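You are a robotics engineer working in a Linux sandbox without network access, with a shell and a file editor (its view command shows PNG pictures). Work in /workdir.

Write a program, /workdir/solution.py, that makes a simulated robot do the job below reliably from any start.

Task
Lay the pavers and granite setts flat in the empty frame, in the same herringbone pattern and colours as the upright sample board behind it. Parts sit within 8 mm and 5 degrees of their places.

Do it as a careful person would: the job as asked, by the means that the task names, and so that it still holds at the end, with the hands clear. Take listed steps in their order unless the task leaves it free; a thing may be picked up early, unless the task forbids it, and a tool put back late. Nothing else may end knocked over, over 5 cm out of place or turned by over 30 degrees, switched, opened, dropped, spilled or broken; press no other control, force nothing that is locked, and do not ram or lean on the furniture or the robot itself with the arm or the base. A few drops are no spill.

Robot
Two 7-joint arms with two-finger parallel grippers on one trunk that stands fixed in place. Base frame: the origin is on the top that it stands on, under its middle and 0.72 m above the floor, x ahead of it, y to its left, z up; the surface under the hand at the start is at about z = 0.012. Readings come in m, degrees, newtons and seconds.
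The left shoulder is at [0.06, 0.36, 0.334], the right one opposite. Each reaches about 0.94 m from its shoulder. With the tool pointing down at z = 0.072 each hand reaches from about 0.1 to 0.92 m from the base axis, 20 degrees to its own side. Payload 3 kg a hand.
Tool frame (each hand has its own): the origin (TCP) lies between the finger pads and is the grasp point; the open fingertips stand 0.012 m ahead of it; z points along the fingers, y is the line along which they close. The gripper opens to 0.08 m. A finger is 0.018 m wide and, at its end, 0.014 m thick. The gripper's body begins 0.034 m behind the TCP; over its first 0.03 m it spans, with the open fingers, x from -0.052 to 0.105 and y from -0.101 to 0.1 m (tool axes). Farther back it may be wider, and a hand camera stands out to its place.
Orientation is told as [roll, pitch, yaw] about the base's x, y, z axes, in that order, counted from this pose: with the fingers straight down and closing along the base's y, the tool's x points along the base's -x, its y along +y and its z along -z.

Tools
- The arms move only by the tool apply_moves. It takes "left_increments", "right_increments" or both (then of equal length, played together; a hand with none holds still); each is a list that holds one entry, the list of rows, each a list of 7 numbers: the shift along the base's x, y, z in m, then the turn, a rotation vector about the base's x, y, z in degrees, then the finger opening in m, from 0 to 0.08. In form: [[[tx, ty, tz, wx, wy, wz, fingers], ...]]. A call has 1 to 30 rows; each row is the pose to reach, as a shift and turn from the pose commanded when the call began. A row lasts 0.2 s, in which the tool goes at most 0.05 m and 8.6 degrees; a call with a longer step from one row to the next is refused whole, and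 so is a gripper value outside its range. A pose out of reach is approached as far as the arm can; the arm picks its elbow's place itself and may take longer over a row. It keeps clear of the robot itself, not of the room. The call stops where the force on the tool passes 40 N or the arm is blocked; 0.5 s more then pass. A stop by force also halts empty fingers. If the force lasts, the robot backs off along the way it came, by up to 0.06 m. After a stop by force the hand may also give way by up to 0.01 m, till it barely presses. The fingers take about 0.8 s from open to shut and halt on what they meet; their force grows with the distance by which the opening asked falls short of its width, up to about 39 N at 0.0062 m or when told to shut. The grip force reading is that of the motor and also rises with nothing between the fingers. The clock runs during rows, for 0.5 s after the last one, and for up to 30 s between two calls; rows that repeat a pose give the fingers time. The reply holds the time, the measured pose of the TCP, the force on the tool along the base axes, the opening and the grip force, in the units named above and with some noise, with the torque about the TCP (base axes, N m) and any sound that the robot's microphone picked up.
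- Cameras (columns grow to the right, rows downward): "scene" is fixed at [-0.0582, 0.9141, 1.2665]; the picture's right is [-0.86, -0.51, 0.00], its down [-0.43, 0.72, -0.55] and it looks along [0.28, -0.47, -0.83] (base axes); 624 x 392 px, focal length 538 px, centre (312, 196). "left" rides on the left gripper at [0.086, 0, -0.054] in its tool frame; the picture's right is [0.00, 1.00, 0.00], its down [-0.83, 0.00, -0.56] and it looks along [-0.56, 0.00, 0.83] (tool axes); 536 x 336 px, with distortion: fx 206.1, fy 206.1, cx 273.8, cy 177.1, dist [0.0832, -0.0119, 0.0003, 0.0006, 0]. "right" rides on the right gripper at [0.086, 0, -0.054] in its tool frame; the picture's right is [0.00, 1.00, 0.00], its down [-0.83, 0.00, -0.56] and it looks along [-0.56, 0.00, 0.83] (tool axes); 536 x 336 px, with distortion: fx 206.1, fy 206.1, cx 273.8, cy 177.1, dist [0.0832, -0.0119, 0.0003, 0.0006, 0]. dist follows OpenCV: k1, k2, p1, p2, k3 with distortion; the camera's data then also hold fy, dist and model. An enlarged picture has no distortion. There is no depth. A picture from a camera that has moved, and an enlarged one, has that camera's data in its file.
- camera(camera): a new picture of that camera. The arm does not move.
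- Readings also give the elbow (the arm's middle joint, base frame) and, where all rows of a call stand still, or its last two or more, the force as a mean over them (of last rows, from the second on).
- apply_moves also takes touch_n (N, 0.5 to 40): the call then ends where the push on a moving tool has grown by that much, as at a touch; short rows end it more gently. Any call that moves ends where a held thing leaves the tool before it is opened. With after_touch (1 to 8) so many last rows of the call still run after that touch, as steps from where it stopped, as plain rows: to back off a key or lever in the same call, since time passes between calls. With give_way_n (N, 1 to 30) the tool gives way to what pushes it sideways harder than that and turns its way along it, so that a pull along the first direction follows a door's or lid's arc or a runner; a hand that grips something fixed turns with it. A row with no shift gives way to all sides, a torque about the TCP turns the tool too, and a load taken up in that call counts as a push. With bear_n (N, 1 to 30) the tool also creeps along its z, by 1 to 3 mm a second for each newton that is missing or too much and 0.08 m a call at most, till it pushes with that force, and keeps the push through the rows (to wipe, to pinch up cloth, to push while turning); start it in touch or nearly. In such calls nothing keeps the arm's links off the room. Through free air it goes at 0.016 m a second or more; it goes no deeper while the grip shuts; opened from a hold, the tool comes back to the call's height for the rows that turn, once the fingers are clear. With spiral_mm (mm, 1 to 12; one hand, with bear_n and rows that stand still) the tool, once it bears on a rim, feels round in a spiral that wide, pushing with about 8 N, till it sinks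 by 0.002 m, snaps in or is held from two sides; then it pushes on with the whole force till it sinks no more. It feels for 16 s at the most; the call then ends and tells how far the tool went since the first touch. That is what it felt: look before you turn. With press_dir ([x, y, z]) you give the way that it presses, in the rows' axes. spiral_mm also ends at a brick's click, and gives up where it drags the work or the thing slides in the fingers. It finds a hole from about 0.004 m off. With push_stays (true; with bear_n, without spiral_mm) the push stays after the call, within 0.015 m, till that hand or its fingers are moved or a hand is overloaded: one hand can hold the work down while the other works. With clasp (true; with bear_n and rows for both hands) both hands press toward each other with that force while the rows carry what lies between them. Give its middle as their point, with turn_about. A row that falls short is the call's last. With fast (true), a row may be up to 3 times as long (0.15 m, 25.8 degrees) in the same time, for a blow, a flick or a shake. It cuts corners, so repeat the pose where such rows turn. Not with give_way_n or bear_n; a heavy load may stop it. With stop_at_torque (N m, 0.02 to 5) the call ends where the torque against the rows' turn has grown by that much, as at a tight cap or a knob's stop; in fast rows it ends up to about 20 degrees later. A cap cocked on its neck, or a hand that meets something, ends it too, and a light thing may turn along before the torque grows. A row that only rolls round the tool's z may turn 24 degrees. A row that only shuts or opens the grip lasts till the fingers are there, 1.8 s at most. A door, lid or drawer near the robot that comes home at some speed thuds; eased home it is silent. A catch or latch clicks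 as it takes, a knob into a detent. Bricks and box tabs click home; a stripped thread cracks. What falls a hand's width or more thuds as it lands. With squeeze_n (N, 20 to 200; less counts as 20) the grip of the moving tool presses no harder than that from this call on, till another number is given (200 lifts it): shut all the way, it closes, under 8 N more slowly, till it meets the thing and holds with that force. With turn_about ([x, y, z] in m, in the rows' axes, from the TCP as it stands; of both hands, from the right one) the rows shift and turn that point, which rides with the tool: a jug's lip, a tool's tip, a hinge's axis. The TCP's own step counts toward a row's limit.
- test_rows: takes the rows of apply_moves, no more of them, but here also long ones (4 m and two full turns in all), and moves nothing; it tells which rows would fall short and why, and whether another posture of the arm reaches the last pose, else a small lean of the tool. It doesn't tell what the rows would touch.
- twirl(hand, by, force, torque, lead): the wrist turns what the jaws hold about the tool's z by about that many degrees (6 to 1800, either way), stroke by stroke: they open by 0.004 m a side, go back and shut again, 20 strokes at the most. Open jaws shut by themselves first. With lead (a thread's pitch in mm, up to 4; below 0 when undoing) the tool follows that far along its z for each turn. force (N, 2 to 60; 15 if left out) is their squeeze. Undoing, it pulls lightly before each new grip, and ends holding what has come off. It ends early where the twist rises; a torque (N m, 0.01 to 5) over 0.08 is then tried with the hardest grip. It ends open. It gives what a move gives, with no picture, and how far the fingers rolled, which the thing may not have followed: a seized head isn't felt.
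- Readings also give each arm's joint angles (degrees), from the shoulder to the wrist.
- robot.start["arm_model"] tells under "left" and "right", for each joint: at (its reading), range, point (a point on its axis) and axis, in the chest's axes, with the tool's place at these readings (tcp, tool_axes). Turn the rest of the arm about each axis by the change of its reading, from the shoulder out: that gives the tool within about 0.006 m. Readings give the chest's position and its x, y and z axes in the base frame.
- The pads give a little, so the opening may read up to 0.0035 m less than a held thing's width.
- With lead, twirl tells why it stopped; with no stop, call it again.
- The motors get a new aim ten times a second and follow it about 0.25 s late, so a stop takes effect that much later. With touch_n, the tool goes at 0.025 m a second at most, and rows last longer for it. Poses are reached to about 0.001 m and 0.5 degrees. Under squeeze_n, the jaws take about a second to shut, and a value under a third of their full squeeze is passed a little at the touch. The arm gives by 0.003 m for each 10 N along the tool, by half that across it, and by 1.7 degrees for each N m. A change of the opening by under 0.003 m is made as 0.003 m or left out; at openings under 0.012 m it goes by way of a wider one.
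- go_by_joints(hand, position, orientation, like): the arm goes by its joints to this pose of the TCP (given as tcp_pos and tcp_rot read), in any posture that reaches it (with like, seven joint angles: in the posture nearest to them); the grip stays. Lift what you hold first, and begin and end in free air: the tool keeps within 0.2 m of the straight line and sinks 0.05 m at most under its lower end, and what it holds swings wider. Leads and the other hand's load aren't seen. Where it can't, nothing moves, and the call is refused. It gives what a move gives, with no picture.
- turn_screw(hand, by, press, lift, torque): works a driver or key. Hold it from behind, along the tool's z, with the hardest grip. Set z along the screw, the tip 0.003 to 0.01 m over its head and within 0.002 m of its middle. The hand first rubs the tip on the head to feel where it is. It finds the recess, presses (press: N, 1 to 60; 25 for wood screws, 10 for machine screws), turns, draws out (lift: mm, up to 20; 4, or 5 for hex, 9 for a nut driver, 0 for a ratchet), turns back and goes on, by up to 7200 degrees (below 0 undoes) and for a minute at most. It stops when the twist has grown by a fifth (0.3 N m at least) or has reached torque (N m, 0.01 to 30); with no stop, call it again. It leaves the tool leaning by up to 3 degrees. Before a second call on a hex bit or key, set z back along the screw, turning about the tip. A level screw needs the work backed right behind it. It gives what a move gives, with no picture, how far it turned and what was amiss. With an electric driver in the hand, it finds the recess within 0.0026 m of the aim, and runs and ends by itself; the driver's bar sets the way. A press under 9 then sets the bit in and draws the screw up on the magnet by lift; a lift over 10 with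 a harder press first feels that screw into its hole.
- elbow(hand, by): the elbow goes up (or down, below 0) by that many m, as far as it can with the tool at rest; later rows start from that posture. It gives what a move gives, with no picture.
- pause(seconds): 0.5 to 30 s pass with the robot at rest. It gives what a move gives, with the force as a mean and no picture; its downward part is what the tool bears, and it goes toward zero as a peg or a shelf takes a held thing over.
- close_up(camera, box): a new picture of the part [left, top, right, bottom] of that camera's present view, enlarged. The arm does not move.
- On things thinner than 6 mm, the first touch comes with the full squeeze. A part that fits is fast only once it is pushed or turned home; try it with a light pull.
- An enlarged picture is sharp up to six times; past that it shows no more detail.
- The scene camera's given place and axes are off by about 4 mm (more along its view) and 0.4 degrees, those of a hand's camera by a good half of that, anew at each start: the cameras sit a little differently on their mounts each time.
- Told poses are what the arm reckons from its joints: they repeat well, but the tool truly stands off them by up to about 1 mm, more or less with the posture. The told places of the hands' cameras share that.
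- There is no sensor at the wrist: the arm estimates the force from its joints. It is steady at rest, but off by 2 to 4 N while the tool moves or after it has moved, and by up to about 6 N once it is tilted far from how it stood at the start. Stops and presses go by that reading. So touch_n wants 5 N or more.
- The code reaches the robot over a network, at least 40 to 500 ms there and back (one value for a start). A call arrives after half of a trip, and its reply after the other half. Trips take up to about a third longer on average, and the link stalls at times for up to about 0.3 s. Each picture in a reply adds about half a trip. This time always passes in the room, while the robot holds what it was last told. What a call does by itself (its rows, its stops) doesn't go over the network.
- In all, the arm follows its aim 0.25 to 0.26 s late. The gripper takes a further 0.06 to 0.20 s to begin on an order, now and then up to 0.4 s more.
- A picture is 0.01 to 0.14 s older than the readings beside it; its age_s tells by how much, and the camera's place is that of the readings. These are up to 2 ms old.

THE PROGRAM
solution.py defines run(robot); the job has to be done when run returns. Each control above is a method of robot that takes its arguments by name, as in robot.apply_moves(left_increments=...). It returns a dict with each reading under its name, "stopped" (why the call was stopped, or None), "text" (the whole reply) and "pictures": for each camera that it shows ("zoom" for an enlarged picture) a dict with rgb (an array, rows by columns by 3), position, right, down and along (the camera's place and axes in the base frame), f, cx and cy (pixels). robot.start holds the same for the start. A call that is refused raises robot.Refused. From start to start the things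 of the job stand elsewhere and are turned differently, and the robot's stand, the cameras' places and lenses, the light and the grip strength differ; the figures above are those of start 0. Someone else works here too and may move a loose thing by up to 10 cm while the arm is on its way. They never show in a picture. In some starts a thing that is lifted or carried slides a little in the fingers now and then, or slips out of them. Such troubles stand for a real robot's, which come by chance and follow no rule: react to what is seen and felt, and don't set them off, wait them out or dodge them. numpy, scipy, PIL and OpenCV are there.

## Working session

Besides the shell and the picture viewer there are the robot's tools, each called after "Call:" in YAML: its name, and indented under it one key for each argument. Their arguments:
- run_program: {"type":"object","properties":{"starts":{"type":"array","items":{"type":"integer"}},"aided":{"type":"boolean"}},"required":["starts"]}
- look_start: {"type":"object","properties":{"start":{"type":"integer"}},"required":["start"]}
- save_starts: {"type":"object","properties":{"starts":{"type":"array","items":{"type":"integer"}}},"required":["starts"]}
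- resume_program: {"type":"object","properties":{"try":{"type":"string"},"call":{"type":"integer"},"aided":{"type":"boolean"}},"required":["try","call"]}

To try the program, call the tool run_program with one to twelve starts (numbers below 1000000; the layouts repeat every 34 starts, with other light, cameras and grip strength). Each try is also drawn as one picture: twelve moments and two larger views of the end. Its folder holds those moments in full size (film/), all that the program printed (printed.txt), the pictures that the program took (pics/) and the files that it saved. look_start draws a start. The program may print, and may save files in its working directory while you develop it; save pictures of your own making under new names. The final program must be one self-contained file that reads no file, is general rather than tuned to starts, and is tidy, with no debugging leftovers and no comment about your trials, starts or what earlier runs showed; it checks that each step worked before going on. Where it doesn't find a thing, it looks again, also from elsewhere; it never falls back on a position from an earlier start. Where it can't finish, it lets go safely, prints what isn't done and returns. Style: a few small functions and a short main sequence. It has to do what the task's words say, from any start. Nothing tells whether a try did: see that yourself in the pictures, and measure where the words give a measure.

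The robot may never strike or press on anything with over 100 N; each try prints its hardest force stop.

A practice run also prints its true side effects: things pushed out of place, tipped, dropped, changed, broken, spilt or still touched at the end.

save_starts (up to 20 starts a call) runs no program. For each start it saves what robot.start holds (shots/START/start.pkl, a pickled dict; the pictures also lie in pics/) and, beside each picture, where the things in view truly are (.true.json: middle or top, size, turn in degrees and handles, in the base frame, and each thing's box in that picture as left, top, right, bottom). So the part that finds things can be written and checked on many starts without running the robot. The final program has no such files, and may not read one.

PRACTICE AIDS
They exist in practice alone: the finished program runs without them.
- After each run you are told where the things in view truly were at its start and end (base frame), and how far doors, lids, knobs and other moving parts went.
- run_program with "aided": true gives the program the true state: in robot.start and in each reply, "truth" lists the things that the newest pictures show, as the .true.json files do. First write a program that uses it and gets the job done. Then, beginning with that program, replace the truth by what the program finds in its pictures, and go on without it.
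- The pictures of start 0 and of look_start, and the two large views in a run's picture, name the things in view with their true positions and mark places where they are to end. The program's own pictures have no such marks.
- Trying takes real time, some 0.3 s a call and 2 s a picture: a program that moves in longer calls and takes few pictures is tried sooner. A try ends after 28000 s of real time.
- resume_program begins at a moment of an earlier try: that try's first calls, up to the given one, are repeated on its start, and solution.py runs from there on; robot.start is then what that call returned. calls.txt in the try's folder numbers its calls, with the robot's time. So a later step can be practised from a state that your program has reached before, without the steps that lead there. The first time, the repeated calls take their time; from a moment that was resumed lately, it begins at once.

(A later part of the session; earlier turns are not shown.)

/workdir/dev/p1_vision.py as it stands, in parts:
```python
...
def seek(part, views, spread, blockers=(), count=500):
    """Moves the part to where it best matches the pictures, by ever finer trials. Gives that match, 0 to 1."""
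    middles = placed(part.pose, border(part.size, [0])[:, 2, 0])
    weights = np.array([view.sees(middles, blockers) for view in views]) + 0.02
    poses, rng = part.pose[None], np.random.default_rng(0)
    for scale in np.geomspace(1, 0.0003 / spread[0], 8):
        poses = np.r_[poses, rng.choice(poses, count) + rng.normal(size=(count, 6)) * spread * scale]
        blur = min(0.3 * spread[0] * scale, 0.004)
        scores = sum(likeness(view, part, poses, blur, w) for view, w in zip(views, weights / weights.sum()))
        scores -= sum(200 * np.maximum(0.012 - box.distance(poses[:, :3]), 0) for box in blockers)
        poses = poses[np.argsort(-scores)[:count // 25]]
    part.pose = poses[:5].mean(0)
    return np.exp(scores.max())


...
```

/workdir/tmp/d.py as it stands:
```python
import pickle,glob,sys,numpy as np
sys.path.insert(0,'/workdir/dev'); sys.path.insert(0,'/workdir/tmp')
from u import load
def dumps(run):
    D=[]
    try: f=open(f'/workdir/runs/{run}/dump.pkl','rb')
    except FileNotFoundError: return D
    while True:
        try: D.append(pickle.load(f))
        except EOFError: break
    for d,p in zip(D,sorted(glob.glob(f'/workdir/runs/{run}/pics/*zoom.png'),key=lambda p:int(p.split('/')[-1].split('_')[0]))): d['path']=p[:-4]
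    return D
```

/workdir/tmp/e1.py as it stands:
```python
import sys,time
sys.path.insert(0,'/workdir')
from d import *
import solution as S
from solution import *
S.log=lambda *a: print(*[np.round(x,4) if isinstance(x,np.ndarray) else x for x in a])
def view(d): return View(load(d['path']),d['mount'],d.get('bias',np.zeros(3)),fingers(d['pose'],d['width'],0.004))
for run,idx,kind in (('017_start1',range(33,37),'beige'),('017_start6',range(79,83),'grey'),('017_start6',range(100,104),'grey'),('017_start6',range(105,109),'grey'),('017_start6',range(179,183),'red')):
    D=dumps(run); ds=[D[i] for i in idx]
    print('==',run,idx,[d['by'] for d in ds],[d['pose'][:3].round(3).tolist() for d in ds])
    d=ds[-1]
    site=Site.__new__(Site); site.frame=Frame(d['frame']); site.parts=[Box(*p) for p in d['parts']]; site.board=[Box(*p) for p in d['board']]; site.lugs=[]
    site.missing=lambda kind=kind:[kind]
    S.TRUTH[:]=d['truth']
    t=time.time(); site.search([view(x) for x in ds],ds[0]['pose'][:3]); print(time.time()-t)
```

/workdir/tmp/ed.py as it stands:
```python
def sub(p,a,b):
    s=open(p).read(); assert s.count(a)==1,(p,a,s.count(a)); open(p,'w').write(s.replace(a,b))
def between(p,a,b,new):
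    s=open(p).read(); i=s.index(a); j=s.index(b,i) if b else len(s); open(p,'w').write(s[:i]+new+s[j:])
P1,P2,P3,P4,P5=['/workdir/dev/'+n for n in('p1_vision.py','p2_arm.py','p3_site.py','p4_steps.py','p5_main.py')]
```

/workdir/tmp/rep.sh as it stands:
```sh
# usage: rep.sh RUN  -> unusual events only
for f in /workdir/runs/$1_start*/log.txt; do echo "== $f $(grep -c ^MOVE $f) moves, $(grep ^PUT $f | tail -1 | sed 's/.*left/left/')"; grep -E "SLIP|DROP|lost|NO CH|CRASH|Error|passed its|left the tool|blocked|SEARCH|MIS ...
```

View /workdir/tmp/m1.png

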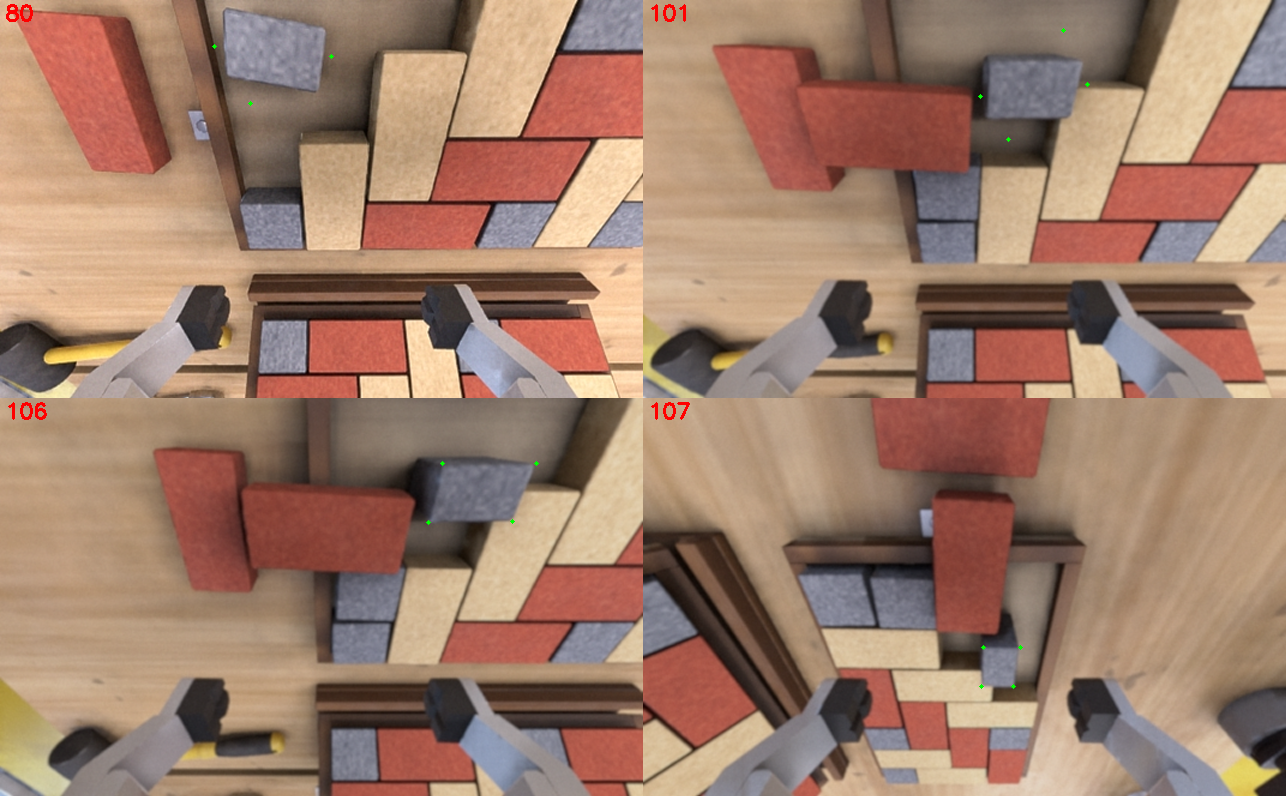

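```bash
cd /workdir/tmp && python3 - <<'E'
from ed import *
sub(P1,"part.pose = poses[:5].mean(0)","part.pose = np.median(poses[:5], 0)")
E
python3 ../dev/build.py && python3 e1.py | grep -v "^[0-9]" && cd ..
```

```text
932 lines
== 017_start1 range(33, 37) ['check', 'check', 'check', 'check'] [[0.475, -0.103, 0.13], [0.505, -0.104, 0.161], [0.474, -0.103, 0.16], [0.455, -0.103, 0.16]]
  SEARCH beige 0.03 [  0.4703  -0.0676   0.0422 -25.6212  -1.2421 -17.4357] 0.33 TRUE [ 0.3 -2.6  5.2 -4.4] t90
  SEARCH beige 0.05 [  0.47    -0.0654   0.0371  -0.8473   0.7323 -12.2508] 0.67 TRUE [ 0.  -0.4  0.1  0.7] t90
== 017_start6 range(79, 83) ['check', 'check', 'check', 'check'] [[0.423, -0.159, 0.13], [0.453, -0.159, 0.16], [0.423, -0.159, 0.16], [0.402, -0.159, 0.16]]
  SEARCH grey 0.03 [   0.3832   -0.1875    0.0356   52.3614   -2.5556 -100.1464] 0.46 TRUE [11.2 -3.5 -1.4 -0.1] t90
  SEARCH grey 0.05 [  0.3726  -0.1849   0.0379   0.7893  -0.666  -99.4579] 0.71 TRUE [  0.6  -0.9   0.9 -89.5] t90
== 017_start6 range(100, 104) ['check', 'check', 'check', 'check'] [[0.4, -0.183, 0.13], [0.43, -0.184, 0.16], [0.4, -0.184, 0.16], [0.38, -0.183, 0.16]]
  SEARCH grey 0.03 [  0.3805  -0.147    0.047   42.1167  12.7932 -91.369 ] 0.45 TRUE [ 8.5  2.  10.  -5.4] t90
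  SEARCH grey 0.05 [  0.3718  -0.15     0.038   -0.9981  -0.4123 -89.343 ] 0.7 TRUE [-0.2 -1.   1.  -3.3] t90
== 017_start6 range(105, 109) ['check', 'check', 'check', 'check'] [[0.397, -0.234, 0.13], [0.427, -0.234, 0.16], [0.397, -0.233, 0.16], [0.376, -0.234, 0.159]]
  SEARCH grey 0.03 [  0.3661  -0.148    0.045  -34.5181  16.7801 -82.5552] 0.43 TRUE [-5.9  1.   8.   3.4] t90
  SEARCH grey 0.05 [ 0.3718 -0.1513  0.0379  0.6629  1.8941 89.355 ] 0.7 TRUE [-0.2 -2.3  0.9 -4.6] t90
== 017_start6 range(179, 183) ['check', 'check', 'check', 'check'] [[0.374, -0.149, 0.129], [0.404, -0.15, 0.16], [0.374, -0.149, 0.16], [0.354, -0.15, 0.16]]
  SEARCH red 0.03 [ 0.4249 -0.0316  0.0541 17.489  22.2104 98.1046] 0.34 
  SEARCH red 0.05 [  0.4331  -0.0621   0.0548  17.2926  10.1053 119.06  ] 0.39 
```

```bash
cd /workdir && cp -r dev dev_v4 && cat dev/p5_main.py tmp/inject.txt > dev/t_inject.py && python3 dev/build.py dev/t_inject.py
```

```text
946 lines
```

Call:
run_program:
  starts: [1,6,8,10]
  aided: true

```text
start 1: the program ran to its end; ended at 1193 s after 649 calls; force stops 0; side effects: none; picture: runs/019_start1/film.png
truly, at the start (base frame, m): granite sett middle [0.212, 0.085, 0.015], turned -82.0 degrees; beige paver middle [0.591, -0.412, 0.015], turned 171.0 degrees; beige paver middle [0.605, -0.191, 0.015], turned -2.0 degrees; granite sett middle [0.234, 0.012, 0.015], turned -84.0 degrees; red paver middle [0.353, 0.408, 0.015], turned -10.0 degrees; red paver middle [0.601, 0.484, 0.015], turned 20.0 degrees; red paver middle [0.35, 0.326, 0.015], turned -9.0 degrees; red paver middle [0.373, -0.207, 0.015], turned 35.0 degrees; granite sett middle [0.223, 0.216, 0.015], turned -114.0 degrees; beige paver middle [0.449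, 0.526, 0.015], turned -13.0 degrees; beige paver middle [0.607, 0.349, 0.015], turned -24.0 degrees; beige paver middle [0.593, -0.3, 0.015], turned -4.0 degrees; granite sett middle [0.26, -0.059, 0.015], turned -89.0 degrees; granite sett middle [0.24, 0.361, 0.015], turned 169.0 degrees; red paver middle [0.433, -0.388, 0.015], turned -5.0 degrees; red paver middle [0.35, -0.31, 0.015], turned 4.0 degrees
truly, at the end (base frame, m): granite sett middle [0.504, 0.205, 0.027], turned -180.0 degrees; beige paver middle [0.427, 0.205, 0.027], turned -180.0 degrees; beige paver middle [0.377, 0.05, 0.027], turned 180.0 degrees; granite sett middle [0.504, 0.103, 0.027], turned 180.0 degrees; red paver middle [0.353, 0.408, 0.015], turned -10.0 degrees; red paver middle [0.504, 0.025, 0.027], turned -90.0 degrees; red paver middle [0.35, 0.326, 0.015], turned -9.0 degrees; red paver middle [0.401, 0.127, 0.027], turned 90.0 degrees; granite sett middle [0.349, 0.102, 0.027], turned -1.0 degrees; beige paver middle [0.477, 0.153, 0.027], turned 0.0 degrees; beige paver middle [0.557, 0.508, 0.025], turned -90.0 degrees; beige paver middle [0.427, -0.003, 0.027], turned 1.0 degrees; granite sett middle [0.26, -0.059, 0.015], turned -89.0 degrees; granite sett middle [0.24, 0.361, 0.015], turned 169.0 degrees; red paver middle [0.454, 0.077, 0.027], turned 90.0 degrees; red paver middle [0.348, 0.18, 0.027], turned 90.0 degrees
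Not laid: grey, grey, grey, red, red, beige

start 6: the program ran to its end; ended at 1344 s after 734 calls; force stops 0; side effects: none; picture: runs/019_start6/film.png
truly, at the start (base frame, m): granite sett middle [0.238, -0.007, 0.015], turned -107.0 degrees; beige paver middle [0.559, -0.518, 0.015], turned 106.0 degrees; beige paver middle [0.545, -0.291, 0.015], turned 5.0 degrees; granite sett middle [0.254, -0.084, 0.015], turned -179.0 degrees; red paver middle [0.502, 0.314, 0.015], turned 0.0 degrees; red paver middle [0.629, 0.334, 0.015], turned 18.0 degrees; red paver middle [0.422, 0.219, 0.015], turned -12.0 degrees; red paver middle [0.404, -0.317, 0.015], turned -4.0 degrees; granite sett middle [0.269, 0.068, 0.015], turned -98.0 degrees; beige paver middle [0.409, 0.435, 0.015], turned -34.0 degrees; beige paver middle [0.633, 0.197, 0.015], turned 18.0 degrees; beige paver middle [0.583, -0.366, 0.015], turned -2.0 degrees; granite sett middle [0.235, -0.171, 0.015], turned 110.0 degrees; granite sett middle [0.213, 0.179, 0.015], turned -90.0 degrees; red paver middle [0.305, -0.51, 0.015], turned 27.0 degrees; red paver middle [0.444, -0.418, 0.015], turned 19.0 degrees
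truly, at the end (base frame, m): granite sett middle [0.452, -0.203, 0.027], turned 89.0 degrees; beige paver middle [0.426, 0.104, 0.027], turned 0.0 degrees; beige paver middle [0.375, -0.049, 0.027], turned 0.0 degrees; granite sett middle [0.504, -0.203, 0.027], turned 180.0 degrees; red paver middle [0.453, -0.024, 0.027], turned -90.0 degrees; red paver middle [0.401, 0.027, 0.027], turned -90.0 degrees; red paver middle [0.4, -0.178, 0.027], turned -89.0 degrees; red paver middle [0.349, 0.08, 0.027], turned 90.0 degrees; granite sett middle [0.347, -0.205, 0.027], turned 3.0 degrees; beige paver middle [0.425, -0.101, 0.027], turned 0.0 degrees; beige paver middle [0.476, -0.152, 0.027], turned -180.0 degrees; beige paver middle [0.477, 0.054, 0.027], turned 0.0 degrees; granite sett middle [0.504, 0.002, 0.027], turned 90.0 degrees; granite sett middle [0.348, 0.002, 0.027], turned 179.0 degrees; red paver middle [0.349, -0.125, 0.027], turned 90.0 degrees; red paver middle [0.503, -0.075, 0.027], turned 90.0 degrees
All parts are laid.

start 8: the program ran to its end; ended at 1382 s after 700 calls; force stops 0; side effects: none; picture: runs/019_start8/film.png
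truly, at the start (base frame, m): granite sett middle [0.256, 0.182, 0.015], turned -75.0 degrees; beige paver middle [0.557, -0.28, 0.015], turned 1.0 degrees; beige paver middle [0.59, -0.089, 0.015], turned 10.0 degrees; granite sett middle [0.208, 0.097, 0.015], turned -89.0 degrees; red paver middle [0.425, 0.506, 0.015], turned 10.0 degrees; red paver middle [0.567, 0.624, 0.015], turned -68.0 degrees; red paver middle [0.393, 0.419, 0.015], turned -3.0 degrees; red paver middle [0.379, -0.123, 0.015], turned -12.0 degrees; granite sett middle [0.218, 0.258, 0.015], turned -77.0 degrees; beige paver middle [0.288, 0.565, 0.015], turned -43.0 degrees; beige paver middle [0.644, 0.411, 0.015], turned 157.0 degrees; beige paver middle [0.535, -0.205, 0.015], turned 3.0 degrees; granite sett middle [0.247, 0.007, 0.015], turned -96.0 degrees; granite sett middle [0.278, 0.397, 0.015], turned -93.0 degrees; red paver middle [0.421, -0.333, 0.015], turned 29.0 degrees; red paver middle [0.325, -0.23, 0.015], turned -1.0 degrees
truly, at the end (base frame, m): granite sett middle [0.502, -0.004, 0.027], turned -90.0 degrees; beige paver middle [0.376, 0.15, 0.027], turned 0.0 degrees; beige paver middle [0.427, 0.306, 0.027], turned 0.0 degrees; granite sett middle [0.504, 0.304, 0.027], turned 180.0 degrees; red paver middle [0.401, 0.02, 0.027], turned -90.0 degrees; red paver middle [0.503, 0.124, 0.027], turned -90.0 degrees; red paver middle [0.349, 0.073, 0.027], turned -90.0 degrees; red paver middle [0.453, 0.176, 0.027], turned -90.0 degrees; granite sett middle [0.349, -0.003, 0.027], turned -179.0 degrees; beige paver middle [0.478, 0.254, 0.027], turned 0.0 degrees; beige paver middle [0.478, 0.047, 0.027], turned 180.0 degrees; beige paver middle [0.427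, 0.099, 0.027], turned 0.0 degrees; granite sett middle [0.349, 0.201, 0.027], turned -90.0 degrees; granite sett middle [0.452, -0.006, 0.027], turned -90.0 degrees; red paver middle [0.35, 0.278, 0.027], turned 90.0 degrees; red paver middle [0.402, 0.229, 0.027], turned -90.0 degrees
Not laid: red

start 10: the program ran to its end; ended at 1021 s after 531 calls; force stops 1, the hardest at 41 N; side effects: none; picture: runs/019_start10/film.png
truly, at the start (base frame, m): granite sett middle [0.234, 0.093, 0.015], turned -95.0 degrees; beige paver middle [0.526, -0.423, 0.015], turned -105.0 degrees; beige paver middle [0.53, -0.205, 0.015], turned -9.0 degrees; granite sett middle [0.241, 0.013, 0.015], turned -79.0 degrees; red paver middle [0.415, 0.405, 0.015], turned 1.0 degrees; red paver middle [0.565, 0.493, 0.015], turned 142.0 degrees; red paver middle [0.361, 0.289, 0.015], turned 6.0 degrees; red paver middle [0.395, -0.196, 0.015], turned -36.0 degrees; granite sett middle [0.233, 0.184, 0.015], turned -87.0 degrees; beige paver middle [0.414, 0.498, 0.015], turned -176.0 degrees; beige paver middle [0.527, 0.31, 0.015], turned 22.0 degrees; beige paver middle [0.543, -0.291, 0.015], turned 16.0 degrees; granite sett middle [0.225, -0.063, 0.015], turned -78.0 degrees; granite sett middle [0.256, 0.333, 0.015], turned -81.0 degrees; red paver middle [0.39, -0.41, 0.015], turned -19.0 degrees; red paver middle [0.374, -0.298, 0.015], turned 3.0 degrees
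truly, at the end (base frame, m): granite sett middle [0.339, 0.081, 0.035], turned -90.0 degrees; beige paver middle [0.428, 0.205, 0.027], turned 180.0 degrees; beige paver middle [0.53, -0.205, 0.015], turned -9.0 degrees; granite sett middle [0.241, 0.013, 0.015], turned -79.0 degrees; red paver middle [0.492, 0.403, 0.015], turned 1.0 degrees; red paver middle [0.502, 0.024, 0.027], turned 89.0 degrees; red paver middle [0.364, 0.345, 0.015], turned 7.0 degrees; red paver middle [0.332, 0.173, 0.037], turned -90.0 degrees; granite sett middle [0.502, 0.1, 0.027], turned 180.0 degrees; beige paver middle [0.414, 0.498, 0.015], turned -176.0 degrees; beige paver middle [0.478, 0.153, 0.027], turned -1.0 degrees; beige paver middle [0.543, -0.291, 0.015], turned 16.0 degrees; granite sett middle [0.504, 0.204, 0.027], turned -90.0 degrees; granite sett middle [0.256, 0.333, 0.015], turned -81.0 degrees; red paver middle [0.401, 0.127, 0.027], turned 90.0 degrees; red paver middle [0.452, 0.075, 0.027], turned 90.0 degrees
Not laid: grey, grey, grey, grey, red, red, red, beige, beige, beige
```

```bash
cd /workdir && bash tmp/rep.sh 019 230 60
```

```text
== /workdir/runs/019_start1/log.txt 21 moves, left 6
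DROP beige [0.4443 0.259 0.0913 0 0.2 -8.8] [('beige paver', [0.453, 0.303, 0.025], 6.0, 90)]
SLIPPED [0.4443 0.259 0.0913 0 0.2 -8.8] 0.0
  SEARCH beige 0.03 [0.455 0.296 0.0314 -40.16 -17.68 5.195] 0.35 TRUE [ 2.  -7.   6.4 -0.8] t90
  SEARCH beige 0.05 [0.452 0.303 0.0251 0.3768 0.0762 5.92] 0.62 TRUE [-1.  -0.   0.1 -0.1] t90
MISSING [] []
DROP beige [0.4577 -0.1254 0.1001 0.1 -0.2 -2.6] [('beige paver', [0.457, -0.139, 0.041], -4.0, 0)]
SLIPPED [0.4577 -0.1254 0.1001 0.1 -0.2 -2.6] 0.0
  SEARCH beige 0.03 [0.4563 -0.1388 0.0409 -0.374 -0.432 -3.913] 0.7 TRUE [-0.7  0.2 -0.1  0.1] t0
  SEARCH beige 0.05 [0.4549 -0.1562 0.0323 -12.68 -2.814 -7.026] 0.41 TRUE [ -2.1 -17.2  -8.7  -3. ] t0
MISSING [] []
DROP grey [0.3371 0.2153 0.1057 0.1 0 65.7] [('granite sett', [0.335, 0.222, 0.041], -109.0, 0)]
SLIPPED [0.3371 0.2153 0.1057 0.1 0 65.7] 0.0
  SEARCH grey 0.03 [0.3342 0.2224 0.0416 0.4163 0.2504 -109.2] 0.73 TRUE [-0.8  0.4  0.6 -0.2] t0
  SEARCH grey 0.05 [0.3427 0.2195 0.0309 4.894 0.131 71.43] 0.56 TRUE [  7.7  -2.5 -10.1   0.4] t0
MISSING [] []
MOVE clearings
MOVE clearings
MOVE clearings
  lost beige [0.505 0.3748 0.025 0 0 1.892] 0.3 
  SEARCH beige 0.03 [0.5155 0.4133 0.0341 -1.247 0.1127 0.2233] 0.29 TRUE [-0.5 10.3  9.1  0.2] t90
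  SEARCH beige 0.05 [0.5153 0.403 0.0246 -1.732 -0.0504 0.0708] 0.56 TRUE [-0.7 -0.  -0.4  0.1] t90
MISSING [] []
MOVE clearings
  lost beige [0.5137 0.3739 0.025 0 0 6.507] 0.3 
  SEARCH beige 0.03 [0.514 0.4145 0.0343 1.899 -0.7449 0.4102] 0.29 TRUE [-1.  10.5  9.3  0.4] t90
  SEARCH beige 0.05 [0.514 0.4038 0.0246 -1.544 0.3423 -0.0392] 0.58 TRUE [-1.  -0.2 -0.4 -0. ] t90
MISSING [] []
MOVE clearings
  lost beige [0.5189 0.4087 0.025 0 0 -90.83] 0.3 TRUE [-28.1  -1.3   0.   -0.8] t90
  SEARCH beige 0.03 [0.5382 0.4102 0.033 -3.529 0.2732 89.51] 0.28 TRUE [-8.8  0.2  8.  -0.5] t90
  SEARCH beige 0.05 [0.5481 0.41 0.0242 -2.295 -0.1998 89.93] 0.57 TRUE [ 1.1 -0.  -0.8 -0.1] t90
MISSING [] []
MOVE clearings
  lost beige [0.519 0.4161 0.025 0 0 91.89] 0.29 TRUE [-29.    5.1   0.    1.9] t90
  SEARCH beige 0.03 [0.5393 0.4111 0.0327 -6.096 0.324 91.53] 0.29 TRUE [-8.7  0.1  7.7  1.5] t90
  SEARCH beige 0.05 [0.547 0.4115 0.0242 -1.904 0.0745 -89.96] 0.58 TRUE [-1.   0.5 -0.8  0. ] t90
MISSING [] []
MOVE clearings
  lost beige [0.5484 0.418 0.0244 -1.8 0 -99.87] 0.29 
  SEARCH beige 0.03 [0.5466 0.508 0.0351 -12.92 0.37 -89.61] 0.27 TRUE [-10.4  -0.   10.1   0.4] t90
  SEARCH beige 0.05 [0.5584 0.5079 0.0243 5.269 -0.321 -90.19] 0.47 TRUE [ 1.4 -0.1 -0.7 -0.2] t90
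MISSING ['beige'] [('beige paver', [0.557, 0.508, 0.025], -90.0, 90)]
NO CHOICE [('grey', [0.243, -0.153, 0.015, 0.0, 0.0, 9.868]), ('grey', [0.241, 0.361, 0.015, 0.0, 0.0, -10.861]), ('red', [0.353, 0.407, 0.015, 0.0, 0.0, -9.858]), ('grey', [0.259, -0.059, 0.015, 0.0, 0.0, 0.773]), ('red', [0.35, 
NO CHOICE [('grey', [0.243, -0.153, 0.015, 0.0, 0.0, 9.802]), ('grey', [0.261, -0.059, 0.015, 0.0, 0.0, 0.269]), ('red', [0.35, 0.326, 0.015, 0.0, 0.0, -8.824]), ('red', [0.353, 0.408, 0.015, 0.0, 0.0, -9.582]), ('grey', [0.241, 0
NO CHOICE [('grey', [0.243, -0.152, 0.015, 0.0, 0.0, 10.175]), ('grey', [0.261, -0.059, 0.015, 0.0, 0.0, 0.255]), ('red', [0.35, 0.326, 0.015, 0.0, 0.0, -8.826]), ('red', [0.354, 0.408, 0.015, 0.0, 0.0, -10.064]), ('grey', [0.241,
NO CHOICE [('grey', [0.243, -0.153, 0.015, 0.0, 0.0, 10.019]), ('grey', [0.26, -0.059, 0.015, 0.0, 0.0, 0.04]), ('red', [0.35, 0.326, 0.015, 0.0, 0.0, -8.898]), ('red', [0.354, 0.407, 0.015, 0.0, 0.0, -10.05]), ('grey', [0.241, 0.
== /workdir/runs/019_start10/log.txt 19 moves, left 10
DROP grey [0.3406 0.0932 0.0913 0.1 -0.1 84.7] [('granite sett', [0.335, 0.093, 0.036], -92.0, 28)]
SLIPPED [0.3406 0.0932 0.0913 0.1 -0.1 84.7] 0.0
  SEARCH grey 0.03 [0.3347 0.0937 0.0357 -27.13 1.295 -91.62] 0.58 TRUE [-0.3  0.7 -0.3  0.4] t28
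  SEARCH grey 0.05 [0.3384 0.0931 0.0228 -31.33 0.0994 -90.6] 0.42 TRUE [  3.4   0.1 -13.2   1.4] t28
MISSING [] []
DROP grey [0.3573 -0.0632 0.1104 -0.2 0.1 -78.8] [('granite sett', [0.354, -0.062, 0.027], -70.0, 0)]
SLIPPED [0.3573 -0.0632 0.1104 -0.2 0.1 -78.8] 0.0
MISSING [] []
DROP grey [0.4525 0.1204 0.1105 0 0.1 21.6] [('granite sett', [0.476, 0.083, 0.037], -171.0, 90)]
SLIPPED [0.4525 0.1204 0.1105 0 0.1 21.6] 0.0
  SEARCH grey 0.03 [0.4809 0.0891 0.0401 10.62 34.82 -69.91] 0.41 TRUE [ 4.9  6.1  3.1 11.1] t90
  SEARCH grey 0.05 [0.4766 0.0825 0.0374 -2.274 0.7615 7.004] 0.69 TRUE [ 0.6 -0.5  0.4 -2. ] t90
MISSING [] []
MOVE clearings
  lost grey [0.5038 0.3786 0.025 0 0 3.607] 0.14 
MISSING [] []
DROP red [0.363 0.1786 0.1107 0 -0.1 -90] [('granite sett', [0.338, 0.083, 0.035], -89.0, 24), ('red paver', [0.332, 0.173, 0.037], -90.0, 149)]
SLIPPED [0.363 0.1786 0.1107 0 -0.1 -90] 0.0
  SEARCH red 0.03 [0.3324 0.1731 0.0376 31.07 -0.9957 90.35] 0.71 TRUE [0.4 0.1 0.6 0.4] t149
  SEARCH red 0.05 [0.3352 0.1732 0.0233 -34.9 -1.012 -91.45] 0.54 TRUE [  3.2   0.2 -13.7  -1.5] t149
MISSING [] []
MOVE shifts
  lost grey [0.3604 0.0267 0.0357 -27.13 1.295 -89.03] 0.13 
  SEARCH grey 0.03 [0.3392 0.0804 0.0348 -21.9 -0.6287 -89.82] 0.68 TRUE [ 0.2 -0.6 -0.2  0.2] t23
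  SEARCH grey 0.05 [0.3349 0.0917 0.0298 5.275 20.12 6.179] 0.52 TRUE [ -4.1  10.7  -5.2 -83.8] t23
MISSING [] []
MOVE shifts
  left to [0.3597 0.2889 0.0365 0 0 -38.84] 0.014 w 0.0139 [0.0, -1.0, -0.1] STOP 12   passed its limit at 41 N (the reading 736.8
MOVE shifts
MOVE shifts
MOVE shifts
NO CHOICE [('beige', [0.543, -0.292, 0.015, 0.0, 0.0, 16.172]), ('beige', [0.531, -0.205, 0.015, 0.0, 0.0, -8.952]), ('grey', [0.257, 0.333, 0.015, 0.0, 0.0, 9.197]), ('grey', [0.285, -0.176, 0.015, 0.0, 0.0, 6.36]), ('red', [0.33
MOVE clearings
MOVE shifts
NO CHOICE [('grey', [0.286, -0.178, 0.015, 0.0, 0.0, 6.186]), ('beige', [0.543, -0.292, 0.015, 0.0, 0.0, 16.336]), ('beige', [0.53, -0.205, 0.015, 0.0, 0.0, -8.845]), ('grey', [0.242, 0.012, 0.015, 0.0, 0.0, 10.399]), ('beige', [0
NO CHOICE [('beige', [0.544, -0.292, 0.015, 0.0, 0.0, 16.187]), ('beige', [0.531, -0.205, 0.015, 0.0, 0.0, -8.851]), ('grey', [0.285, -0.177, 0.015, 0.0, 0.0, 6.945]), ('grey', [0.339, 0.08, 0.035, -21.896, -0.629, -89.422]), ('gr
NO CHOICE [('grey', [0.285, -0.177, 0.015, 0.0, 0.0, 5.881]), ('beige', [0.543, -0.292, 0.015, 0.0, 0.0, 16.182]), ('beige', [0.531, -0.205, 0.015, 0.0, 0.0, -8.956]), ('grey', [0.339, 0.081, 0.035, -21.896, -0.629, -88.393]), ('g
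== /workdir/runs/019_start6/log.txt 28 moves, left 0
DROP beige [0.4514 0.1867 0.092 -0.3 -0.1 -11.8] [('red paver', [0.422, 0.224, 0.015], -7.0, 0), ('beige paver', [0.447, 0.18, 0.027], -6.0, 79)]
SLIPPED [0.4514 0.1867 0.092 -0.3 -0.1 -11.8] 0.0
  SEARCH beige 0.03 [0.4998 0.2064 0.0308 -32.43 17.07 74.79] 0.32 
  SEARCH beige 0.05 [0.4463 0.1789 0.0277 11.77 -2.214 173.8] 0.72 TRUE [-0.7 -1.1  0.7 -0.2] t79
MISSING [] []
DROP beige [0.493 -0.3665 0.1067 0.1 0.1 -1.7] [('beige paver', [0.509, -0.338, 0.025], 1.0, 90)]
SLIPPED [0.493 -0.3665 0.1067 0.1 0.1 -1.7] 0.0
  SEARCH beige 0.03 [0.5059 -0.3244 0.0507 32.11 -7.465 3.24] 0.38 TRUE [-3.1 13.6 25.7  2.2] t90
  SEARCH beige 0.05 [0.5087 -0.3375 0.0235 0.473 -0.2815 0.388] 0.62 TRUE [-0.3  0.5 -1.5 -0.6] t90
MISSING [] []
MOVE clearings
  lost beige [0.2602 0.3508 0.025 0 0 0.5612] 0.29 
MISSING [] []
DROP grey [0.3571 -0.17 0.1071 -0.1 0 -69.2] [('granite sett', [0.354, -0.176, 0.027], 111.0, 0)]
SLIPPED [0.3571 -0.17 0.1071 -0.1 0 -69.2] 0.0
MISSING [] []
  lost red [0.5175 0.317 0.0149 -0.2 -0.2 6.288] 0.16 
MISSING [] []
MOVE clearings
  lost beige [0.4819 0.3462 0.025 0 0 89.79] 0.42 
MISSING [] []
MOVE shifts
DROP grey [0.4248 -0.1056 0.0916 0 0.1 36.7] [('granite sett', [0.419, -0.093, 0.057], -139.0, 0)]
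SLIPPED [0.4248 -0.1056 0.0916 0 0.1 36.7] 0.0
  lost beige [0.4235 -0.0991 0.027 0 0 -180.4] 0.41 TRUE [-0.5  1.9 -0.  -0.4] t0
  lost red [0.4532 -0.014 0.027 0 0 -87.4] 0.34 TRUE [ 0.2 10.  -0.   2.6] t0
  SEARCH beige 0.03 [0.4236 -0.0992 0.0301 6.098 -2.722 -0.4292] 0.36 TRUE [  4.6  -6.2 -26.9 -41.4] t0
  SEARCH beige 0.05 [0.4222 -0.101 0.0241 -16.36 -6.396 -9.768] 0.26 TRUE [-1.8  0.  -2.9 -9.8] t0
  SEARCH red 0.03 [0.45 -0.0177 0.0324 2.179 -17.19 -98.2] 0.47 TRUE [-3.   6.3  5.4 -8.2] t0
  SEARCH red 0.05 [0.4557 -0.0288 0.0304 -7.53 12.49 81.39] 0.44 TRUE [ 2.7 -4.8  3.4 -8.6] t0
  SEARCH grey 0.03 [0.4195 -0.0932 0.056 -1.843 0.2833 40.81] 0.69 TRUE [ 0.5 -0.2 -1.  -0.2] t0
  SEARCH grey 0.05 [0.4265 -0.0873 0.0458 -3.749 -1.138 -45.45] 0.54 TRUE [  7.5   5.7 -11.2 -86.5] t0
MISSING ['red', 'beige'] [('red paver', [0.453, -0.024, 0.027], -90.0, 0), ('beige paver', [0.424, -0.101, 0.027], 0.0, 0)]
DROP grey [0.3219 0.0675 0.1218 0 0.1 -8.6] [('red paver', [0.453, -0.024, 0.027], -90.0, 0), ('granite sett', [0.176, 0.021, 0.015], 61.0, 0), ('beige paver', [0.424, -0.101, 0.027], 0.0, 0)]
SLIPPED [0.3219 0.0675 0.1218 0 0.1 -8.6] 0.0
  lost beige [0.3735 -0.0489 0.027 0 0 1.765] 0.72 TRUE [-1.5  1.1 -0.   1.8] t0
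  SEARCH beige 0.03 [0.4084 0.0773 0.0548 -17.54 -22.02 -49.88] 0.27 
  SEARCH beige 0.05 [0.3985 0.0789 0.0589 13.8 -14.81 -55.99] 0.29 
  SEARCH red 0.03 [0.3906 0.0265 0.059 -1.769 -31.57 -81.92] 0.39 
  SEARCH red 0.05 [0.3876 0.0242 0.0615 26.56 -42.84 -104.7] 0.44 
  SEARCH grey 0.03 [0.3316 0.003 0.054 -17.45 42.1 65.13] 0.3 
  SEARCH grey 0.05 [0.3105 0.0014 0.0457 4.741 51.2 55.72] 0.28 
MISSING ['grey', 'red', 'beige'] [('red paver', [0.453, -0.024, 0.027], -90.0, 0), ('granite sett', [0.176, 0.021, 0.015], 61.0, 0), ('beige paver', [0.424, -0.101, 0.027], 0.0, 0)]
MOVE clearings
NO CHOICE [] ['grey']
== /workdir/runs/019_start8/log.txt 24 moves, left 1
  right to [0.2082 0.0975 0.0915 0 0 90.64] 0 w 0.0171 [1.2, -0.5, -1.0] STOP 3  the held thing left the tool; the commanded pose is now the 138.2
SLIPPED [0.2078 0.0968 0.0914 0.1 0 90.6] 0.0171
MISSING [] []
  lost beige [0.4997 0.0084 0.027 0 0 90.34] 0.24 
MISSING [] []
DROP grey [0.4025 0.0037 0.0913 0 0.2 -54.2] []
SLIPPED [0.4025 0.0037 0.0913 0 0.2 -54.2] 0.0
MISSING [] []
DROP red [0.4102 -0.043 0.0913 -0.1 0 60.5] [('red paver', [0.423, -0.1, 0.017], 36.0, 6)]
SLIPPED [0.4102 -0.043 0.0913 -0.1 0 60.5] 0.0
MISSING [] []
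DROP grey [0.3165 0.2586 0.0917 0 0.2 101.9] [('granite sett', [0.256, 0.176, 0.015], -76.0, 0), ('granite sett', [0.227, 0.237, 0.015], -100.0, 180)]
SLIPPED [0.3165 0.2586 0.0917 0 0.2 101.9] 0.0
MISSING [] []
DROP grey [0.4184 0.1347 0.0912 0.1 0.1 45.7] [('granite sett', [0.411, 0.15, 0.057], -129.0, 180)]
SLIPPED [0.4184 0.1347 0.0912 0.1 0.1 45.7] 0.0
  lost beige [0.3768 0.1498 0.027 0 0 -3.715] 0.34 TRUE [ 0.8 -0.2  0.  -3.7] t0
  lost red [0.4594 0.1772 0.027 0 0 -82.38] 0.56 TRUE [6.4 1.2 0.  7.6] t0
  lost red [0.4019 0.2304 0.027 0 0 -90.16] 0.52 TRUE [-0.1  1.4  0.  -0.2] t0
  SEARCH red 0.03 [0.4261 0.212 0.0297 -10.93 -2.064 -10.45] 0.57 TRUE [ 24.1 -17.    2.7  79.6] t0
  SEARCH red 0.05 [0.4597 0.1749 0.0205 -16.03 0.2326 -89.95] 0.65 TRUE [ 6.7 -1.1 -6.5  0. ] t0
  SEARCH beige 0.03 [0.3598 0.121 0.0332 -7.834 3.873 -72.64] 0.38 
  SEARCH beige 0.05 [0.3624 0.1191 0.0306 -35.51 1.996 -69.13] 0.38 
  SEARCH grey 0.03 [0.4119 0.1509 0.0568 -1.403 1.062 50.47] 0.78 TRUE [ 0.9  0.9 -0.2 -0.5] t180
  SEARCH grey 0.05 [0.4176 0.1577 0.0474 -0.3649 -2.046 -34.85] 0.6 TRUE [  6.6   7.7  -9.6 -85.9] t180
MISSING ['red', 'beige'] [('beige paver', [0.376, 0.15, 0.027], 0.0, 0), ('red paver', [0.453, 0.176, 0.027], -90.0, 0), ('red paver', [0.402, 0.229, 0.027], -90.0, 0)]
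MOVE clearings
  lost grey [0.4041 0.1505 0.027 0 0 -9.279] 0.18 TRUE [28.1  0.5 -0.  -9.3] t0
MISSING [] [('red paver', [0.453, 0.176, 0.027], -90.0, 0)]
NO CHOICE [('red', [0.46, 0.175, 0.021, -16.03, 0.233, -89.951])] ['red']
NO CHOICE [('red', [0.46, 0.175, 0.021, -16.03, 0.233, -89.951])] ['red']
NO CHOICE [('red', [0.46, 0.175, 0.021, -16.03, 0.233, -89.951])] ['red']
NO CHOICE [('red', [0.46, 0.175, 0.021, -16.03, 0.233, -89.951])] ['red']
```

```bash
cd /workdir && for f in runs/01[1-9]_start*/log.txt; do n=$(grep -c "^  gripped" $f); s=$(grep -c "left the tool" $f); sl=$(grep "^  held" $f | awk '{gsub(/[][]/,""); if ($5<-2.5) c++} END{print c+0}'); echo "$f carries $n slips $s slides $sl"; done; grep -h "left the tool" runs/01[1-9]_start*/log.txt | cut -c1-60
```

```text
runs/011_start12/log.txt carries 15 slips 1 slides 3
runs/011_start3/log.txt carries 15 slips 1 slides 1
runs/011_start5/log.txt carries 11 slips 0 slides 2
runs/011_start7/log.txt carries 19 slips 2 slides 1
runs/012_start0/log.txt carries 2 slips 0 slides 0
runs/012_start2/log.txt carries 2 slips 0 slides 0
runs/013_start12/log.txt carries 21 slips 0 slides 3
runs/013_start3/log.txt carries 21 slips 3 slides 0
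runs/013_start5/log.txt carries 18 slips 1 slides 2
runs/013_start9/log.txt carries 18 slips 1 slides 1
runs/014_start13/log.txt carries 19 slips 2 slides 2
runs/014_start14/log.txt carries 18 slips 0 slides 1
runs/014_start15/log.txt carries 17 slips 0 slides 2
runs/014_start16/log.txt carries 17 slips 0 slides 0
runs/014_start17/log.txt carries 17 slips 0 slides 0
runs/014_start18/log.txt carries 17 slips 0 slides 0
runs/014_start19/log.txt carries 18 slips 0 slides 0
runs/014_start4/log.txt carries 17 slips 0 slides 0
runs/015_start13/log.txt carries 0 slips 0 slides 0
runs/016_start13/log.txt carries 0 slips 0 slides 0
runs/017_start0/log.txt carries 22 slips 0 slides 0
runs/017_start1/log.txt carries 12 slips 0 slides 0
runs/017_start2/log.txt carries 19 slips 0 slides 0
runs/017_start6/log.txt carries 53 slips 0 slides 3
runs/018_start0/log.txt carries 0 slips 0 slides 0
runs/019_start1/log.txt carries 21 slips 0 slides 0
runs/019_start10/log.txt carries 12 slips 0 slides 0
runs/019_start6/log.txt carries 26 slips 0 slides 0
runs/019_start8/log.txt carries 23 slips 1 slides 1
  right to [0.569 -0.1905 0.0855 0 0 8.053] 0 err [0.3101 0.
  left to [0.6236 0.3321 0.0855 0 0 -35.76] 0 err [0.628 0.1
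  right to [0.4003 -0.3171 0.0855 0 0 -16.98] 0 err [0.1672 
  left to [0.3789 0.3071 0.0855 0 0 0.1894] 0 err [-0.5355 -
  right to [0.3632 -0.3092 0.0915 0 0 6.528] 0 err [-0.3758 
  right to [0.3628 -0.3099 0.0915 0 0 5.282] 0 err [-0.1013 
  right to [0.3689 -0.3083 0.0915 0 0 9.461] 0 err [0.0095 0
  right to [0.3839 -0.2708 0.0915 0 0 -4.512] 0 err [0.0157 
  right to [0.5391 -0.2756 0.0915 0 0 -3.26] 0 err [-0.9126 
  left to [0.2497 -0.1592 0.0915 0 0 18.46] 0 err [-0.0964 0
  left to [0.2466 -0.163 0.0915 0 0 23.37] 0 err [-0.0673 0.
  right to [0.2082 0.0975 0.0915 0 0 90.64] 0 err [-0.3886 -
```

```bash
cd /workdir && grep -n -E "^(CHOOSE|MOVE|PUT|DROP|NO CH)" runs/019_start10/log.txt | cut -c1-260 | sed -n 1,200p | tail -52
```

```text
232:PUT beige [1.505 0.0498 0 0 0 0.1996] True left 15
235:CHOOSE grips left beige [0.5276 0.3093 0.015 0 0 21.83] grip [-0.0122 0 -0.0105 0 0 0] 0.064 0.23 to [0.4763 0.1529 0.027 0 0 -0.0659]
236:MOVE layings
261:PUT beige [1.044 -0.6998 0 0 0 -0.4545] True left 14
263:CHOOSE grips right grey [0.2338 0.184 0.015 0 0 3.126] grip [0 0 -0.0105 0 0 -90] 0.064 0.0 to [0.5022 0.1015 0.027 0 0 -90.07]
264:MOVE layings
279:DROP grey [0.4525 0.1204 0.1105 0 0.1 21.6] [('granite sett', [0.476, 0.083, 0.037], -171.0, 90)]
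307:PUT grey [-82.4 -269.4 -12.2 -0.1 -0.2 3.166] False left 14
309:CHOOSE grips left grey [0.4766 0.0825 0.0374 -2.274 0.7615 7.004] grip [0 0 -0.0205 0 0 0] 0.044 0.3 to [0.5159 0.3696 0.025 0 0 -0.0659]
310:MOVE clearings
360:PUT grey [-12.14 9.06 0 0 0 3.673] False left 14
361:CHOOSE grips left grey [0.5177 0.4116 0.015 0 0 -0.7173] grip [0 0 -0.0105 0 0 0] 0.064 0.0 to [0.5022 0.1015 0.027 0 0 -0.0659]
362:MOVE layings
386:PUT grey [-0.6306 -3.487 0 0 0 -1.306] True left 13
387:CHOOSE grips left red [0.5647 0.4929 0.015 0 0 -37.86] grip [0 0 -0.0105 0 0 0] 0.064 0.0 to [0.5021 0.0244 0.027 0 0 -90.07]
388:MOVE layings
410:PUT red [-0.7888 0.5148 0 0 0 -0.4001] True left 12
412:CHOOSE grips right red [0.3743 -0.2986 0.015 0 0 3.616] grip [0 0 -0.0105 0 0 0] 0.064 0.0 to [0.452 0.0758 0.027 0 0 89.93]
413:MOVE layings
442:PUT red [-1.096 -0.5639 0 0 0 -0.2515] True left 11
443:CHOOSE grips right red [0.3892 -0.4103 0.015 0 0 -19] grip [0 0 -0.0105 0 0 0] 0.064 0.0 to [0.4009 0.1273 0.027 0 0 89.93]
444:MOVE layings
471:PUT red [-0.5924 -1.326 0 0 0 -0.8178] True left 10
473:CHOOSE grips left red [0.3951 -0.1963 0.015 0 0 -36.35] grip [0 0 -0.0105 0 0 0] 0.064 1.0 to [0.3497 0.1783 0.027 0 0 -90.07]
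474:MOVE layings
489:DROP red [0.363 0.1786 0.1107 0 -0.1 -90] [('granite sett', [0.338, 0.083, 0.035], -89.0, 24), ('red paver', [0.332, 0.173, 0.037], -90.0, 149)]
524:PUT red [373.1 46.18 -11.7 0.1 0.1 53.77] False left 10
526:CHOOSE presses right grey [0.3374 0.0833 0.0357 -27.13 1.295 -89.77] grip [-0.0071 -0 -0.0266 -15 0 -90] 0.014 1.35 to [0.3574 0.0233 0.0357 -27.13 1.295 -89.77]
527:MOVE shifts
558:PUT grey [-3.355 2.723 1.31 -0.0188 -0.3394 0.6626] False left 10
560:CHOOSE presses left red [0.3609 0.2881 0.015 0 0 6.202] grip [0 0 -0.0275 0 0 45] 0.014 0.0 to [0.3609 0.3081 0.015 0 0 6.202]
561:MOVE shifts
575:PUT red [0.1758 -0.9749 0 0 0 0.0513] True left 10
576:CHOOSE presses left red [0.3612 0.3072 0.015 0 0 6.253] grip [0 0 -0.0275 0 0 45] 0.014 0.0 to [0.3612 0.3272 0.015 0 0 6.253]
577:MOVE shifts
592:PUT red [-0.2422 -1.092 0 0 0 0.1028] True left 10
593:CHOOSE presses left red [0.4145 0.4046 0.015 0 0 1.199] grip [0 0 -0.0275 0 0 45] 0.014 0.0 to [0.4745 0.4046 0.015 0 0 1.199]
594:MOVE shifts
608:PUT red [-3.006 -1.353 0 0 0 -0.5292] True left 10
609:CHOOSE presses left red [0.4715 0.4032 0.015 0 0 0.6696] grip [0 0 -0.0275 0 0 45] 0.014 0.0 to [0.4915 0.4032 0.015 0 0 0.6696]
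610:MOVE shifts
623:PUT red [-0.5313 -0.0791 0 0 0 0.4936] True left 10
624:NO CHOICE [('beige', [0.543, -0.292, 0.015, 0.0, 0.0, 16.172]), ('beige', [0.531, -0.205, 0.015, 0.0, 0.0, -8.952]), ('grey', [0.257, 0.333, 0.015, 0.0, 0.0, 9.197]), ('grey', [0.285, -0.176, 0.015, 0.0, 0.0, 6.36]), ('red', [0.332, 0.171, 0.038, 31.073, -
701:CHOOSE grips left grey [0.3394 0.0801 0.0348 -21.9 -0.6287 -88.91] grip [-0.012 0 -0.0155 0 0 -90] 0.0585 8.74 to [0.356 0.4097 0.015 0 0 -90.07]
702:MOVE clearings
716:PUT grey [329.3 -16.27 19.84 -21.9 -0.6287 0.1973] True left 10
717:CHOOSE presses left red [0.3633 0.3258 0.015 0 0 6.596] grip [0 0 -0.0275 0 0 45] 0.014 0.0 to [0.3633 0.3458 0.015 0 0 6.596]
718:MOVE shifts
731:PUT red [-0.58 -0.8554 0 0 0 0.2909] True left 10
732:NO CHOICE [('grey', [0.286, -0.178, 0.015, 0.0, 0.0, 6.186]), ('beige', [0.543, -0.292, 0.015, 0.0, 0.0, 16.336]), ('beige', [0.53, -0.205, 0.015, 0.0, 0.0, -8.845]), ('grey', [0.242, 0.012, 0.015, 0.0, 0.0, 10.399]), ('beige', [0.415, 0.498, 0.015, 0.0, 0
811:NO CHOICE [('beige', [0.544, -0.292, 0.015, 0.0, 0.0, 16.187]), ('beige', [0.531, -0.205, 0.015, 0.0, 0.0, -8.851]), ('grey', [0.285, -0.177, 0.015, 0.0, 0.0, 6.945]), ('grey', [0.339, 0.08, 0.035, -21.896, -0.629, -89.422]), ('grey', [0.241, 0.013, 0.015,
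888:NO CHOICE [('grey', [0.285, -0.177, 0.015, 0.0, 0.0, 5.881]), ('beige', [0.543, -0.292, 0.015, 0.0, 0.0, 16.182]), ('beige', [0.531, -0.205, 0.015, 0.0, 0.0, -8.956]), ('grey', [0.339, 0.081, 0.035, -21.896, -0.629, -88.393]), ('grey', [0.242, 0.013, 0.015
```

```bash
cd /workdir && grep -n -B14 "lost beige \[0.505 0.3748" runs/019_start1/log.txt | cut -c1-200; head -5 runs/019_start1/calls.txt | cut -c1-200
```

```text
598-  left to [0.4519 0.3027 0.1115 0.3768 0.0762 5.29] 0 err [-0.2512 0.1004 0.2005 0.2232 0.0238 0.1104] w 0.03 [1.9, -0.6, -4.3]  769.6
599-  left to [0.5148 0.3702 0.1115 0 0 0.041] 0 err [0.3439 0.2544 0.2 0 0 -0.041] w 0.03 [-1.8, 1.5, -3.0]  771.5
600-  picture 98
601-  held 0.76 [0.1223 0 0.1401 0 0.1274 0] TRUE [-0.7 -0.5  0.3  0. ] t91
602-  lower [0 0] 0.001
603-  left to [0.5147 0.3702 0.0834 0 -0.1274 0.041] 0 err [0.6114 0.4545 -0.0596 -0 0.1274 0.059] w 0.03 [-0.4, 0.1, -4.1]  774.8
604-  left to [0.5147 0.3702 0.0624 0 -0.1274 0.041] 0 err [-0.0886 0.2545 -0.0596 -0 0.1274 0.059] w 0.03 [0.5, -1.1, -4.7]  777.0
605-  left to [0.5147 0.3702 0.0464 0 -0.1274 0.041] 0 err [0.4114 -0.2455 0.2404 -0 0.1274 0.059] w 0.03 [-1.2, -0.1, -2.7]  779.1
606-  left to [0.5148 0.3702 0.0464 0 -0.102 0.0528] 0.038 err [0.2291 -0.0964 0.0924 -0 0.102 0.0472] w 0.0378 [-0.8, -0.1, 0.3]  780.6
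607-  left to [0.5148 0.3701 0.0524 0 -0.0816 0.0622] 0.08 err [-0.1167 0.0229 -0.2261 -0 0.1816 0.0378] w 0.0801 [0.3, 0.3, -2.1]  782.2
608-  left to [0.5147 0.4281 0.0524 -0 -0.0453 0.0698] 0.08 err [-0.3227 -0.0817 0.0191 -0.1 0.1453 0.0302] w 0.0801 [-1.3, -2.0, -0.6]  787.1
609-  left to [0.5146 0.4281 0.13 -0.02 -0.0162 0.0758] 0.08 err [-0.5582 0.2347 0.4 0.02 0.0162 0.0242] w 0.0801 [0.0, -0.9, -1.1]  788.4
610-  left to [0.5146 0.4281 0.1301 -0.016 -0.013 0.0807] 0.08 err [-0.3582 0.1347 0.22 0.016 0.113 0.0193] w 0.0801 [-0.2, -1.0, -1.1]  789.7
611-  picture 99
612:  lost beige [0.505 0.3748 0.025 0 0 1.892] 0.3 
1 1.6 s apply_moves
2 3.1 s apply_moves
3 5.5 s go_by_joints
4 7.0 s go_by_joints
5 11.1 s apply_moves
```

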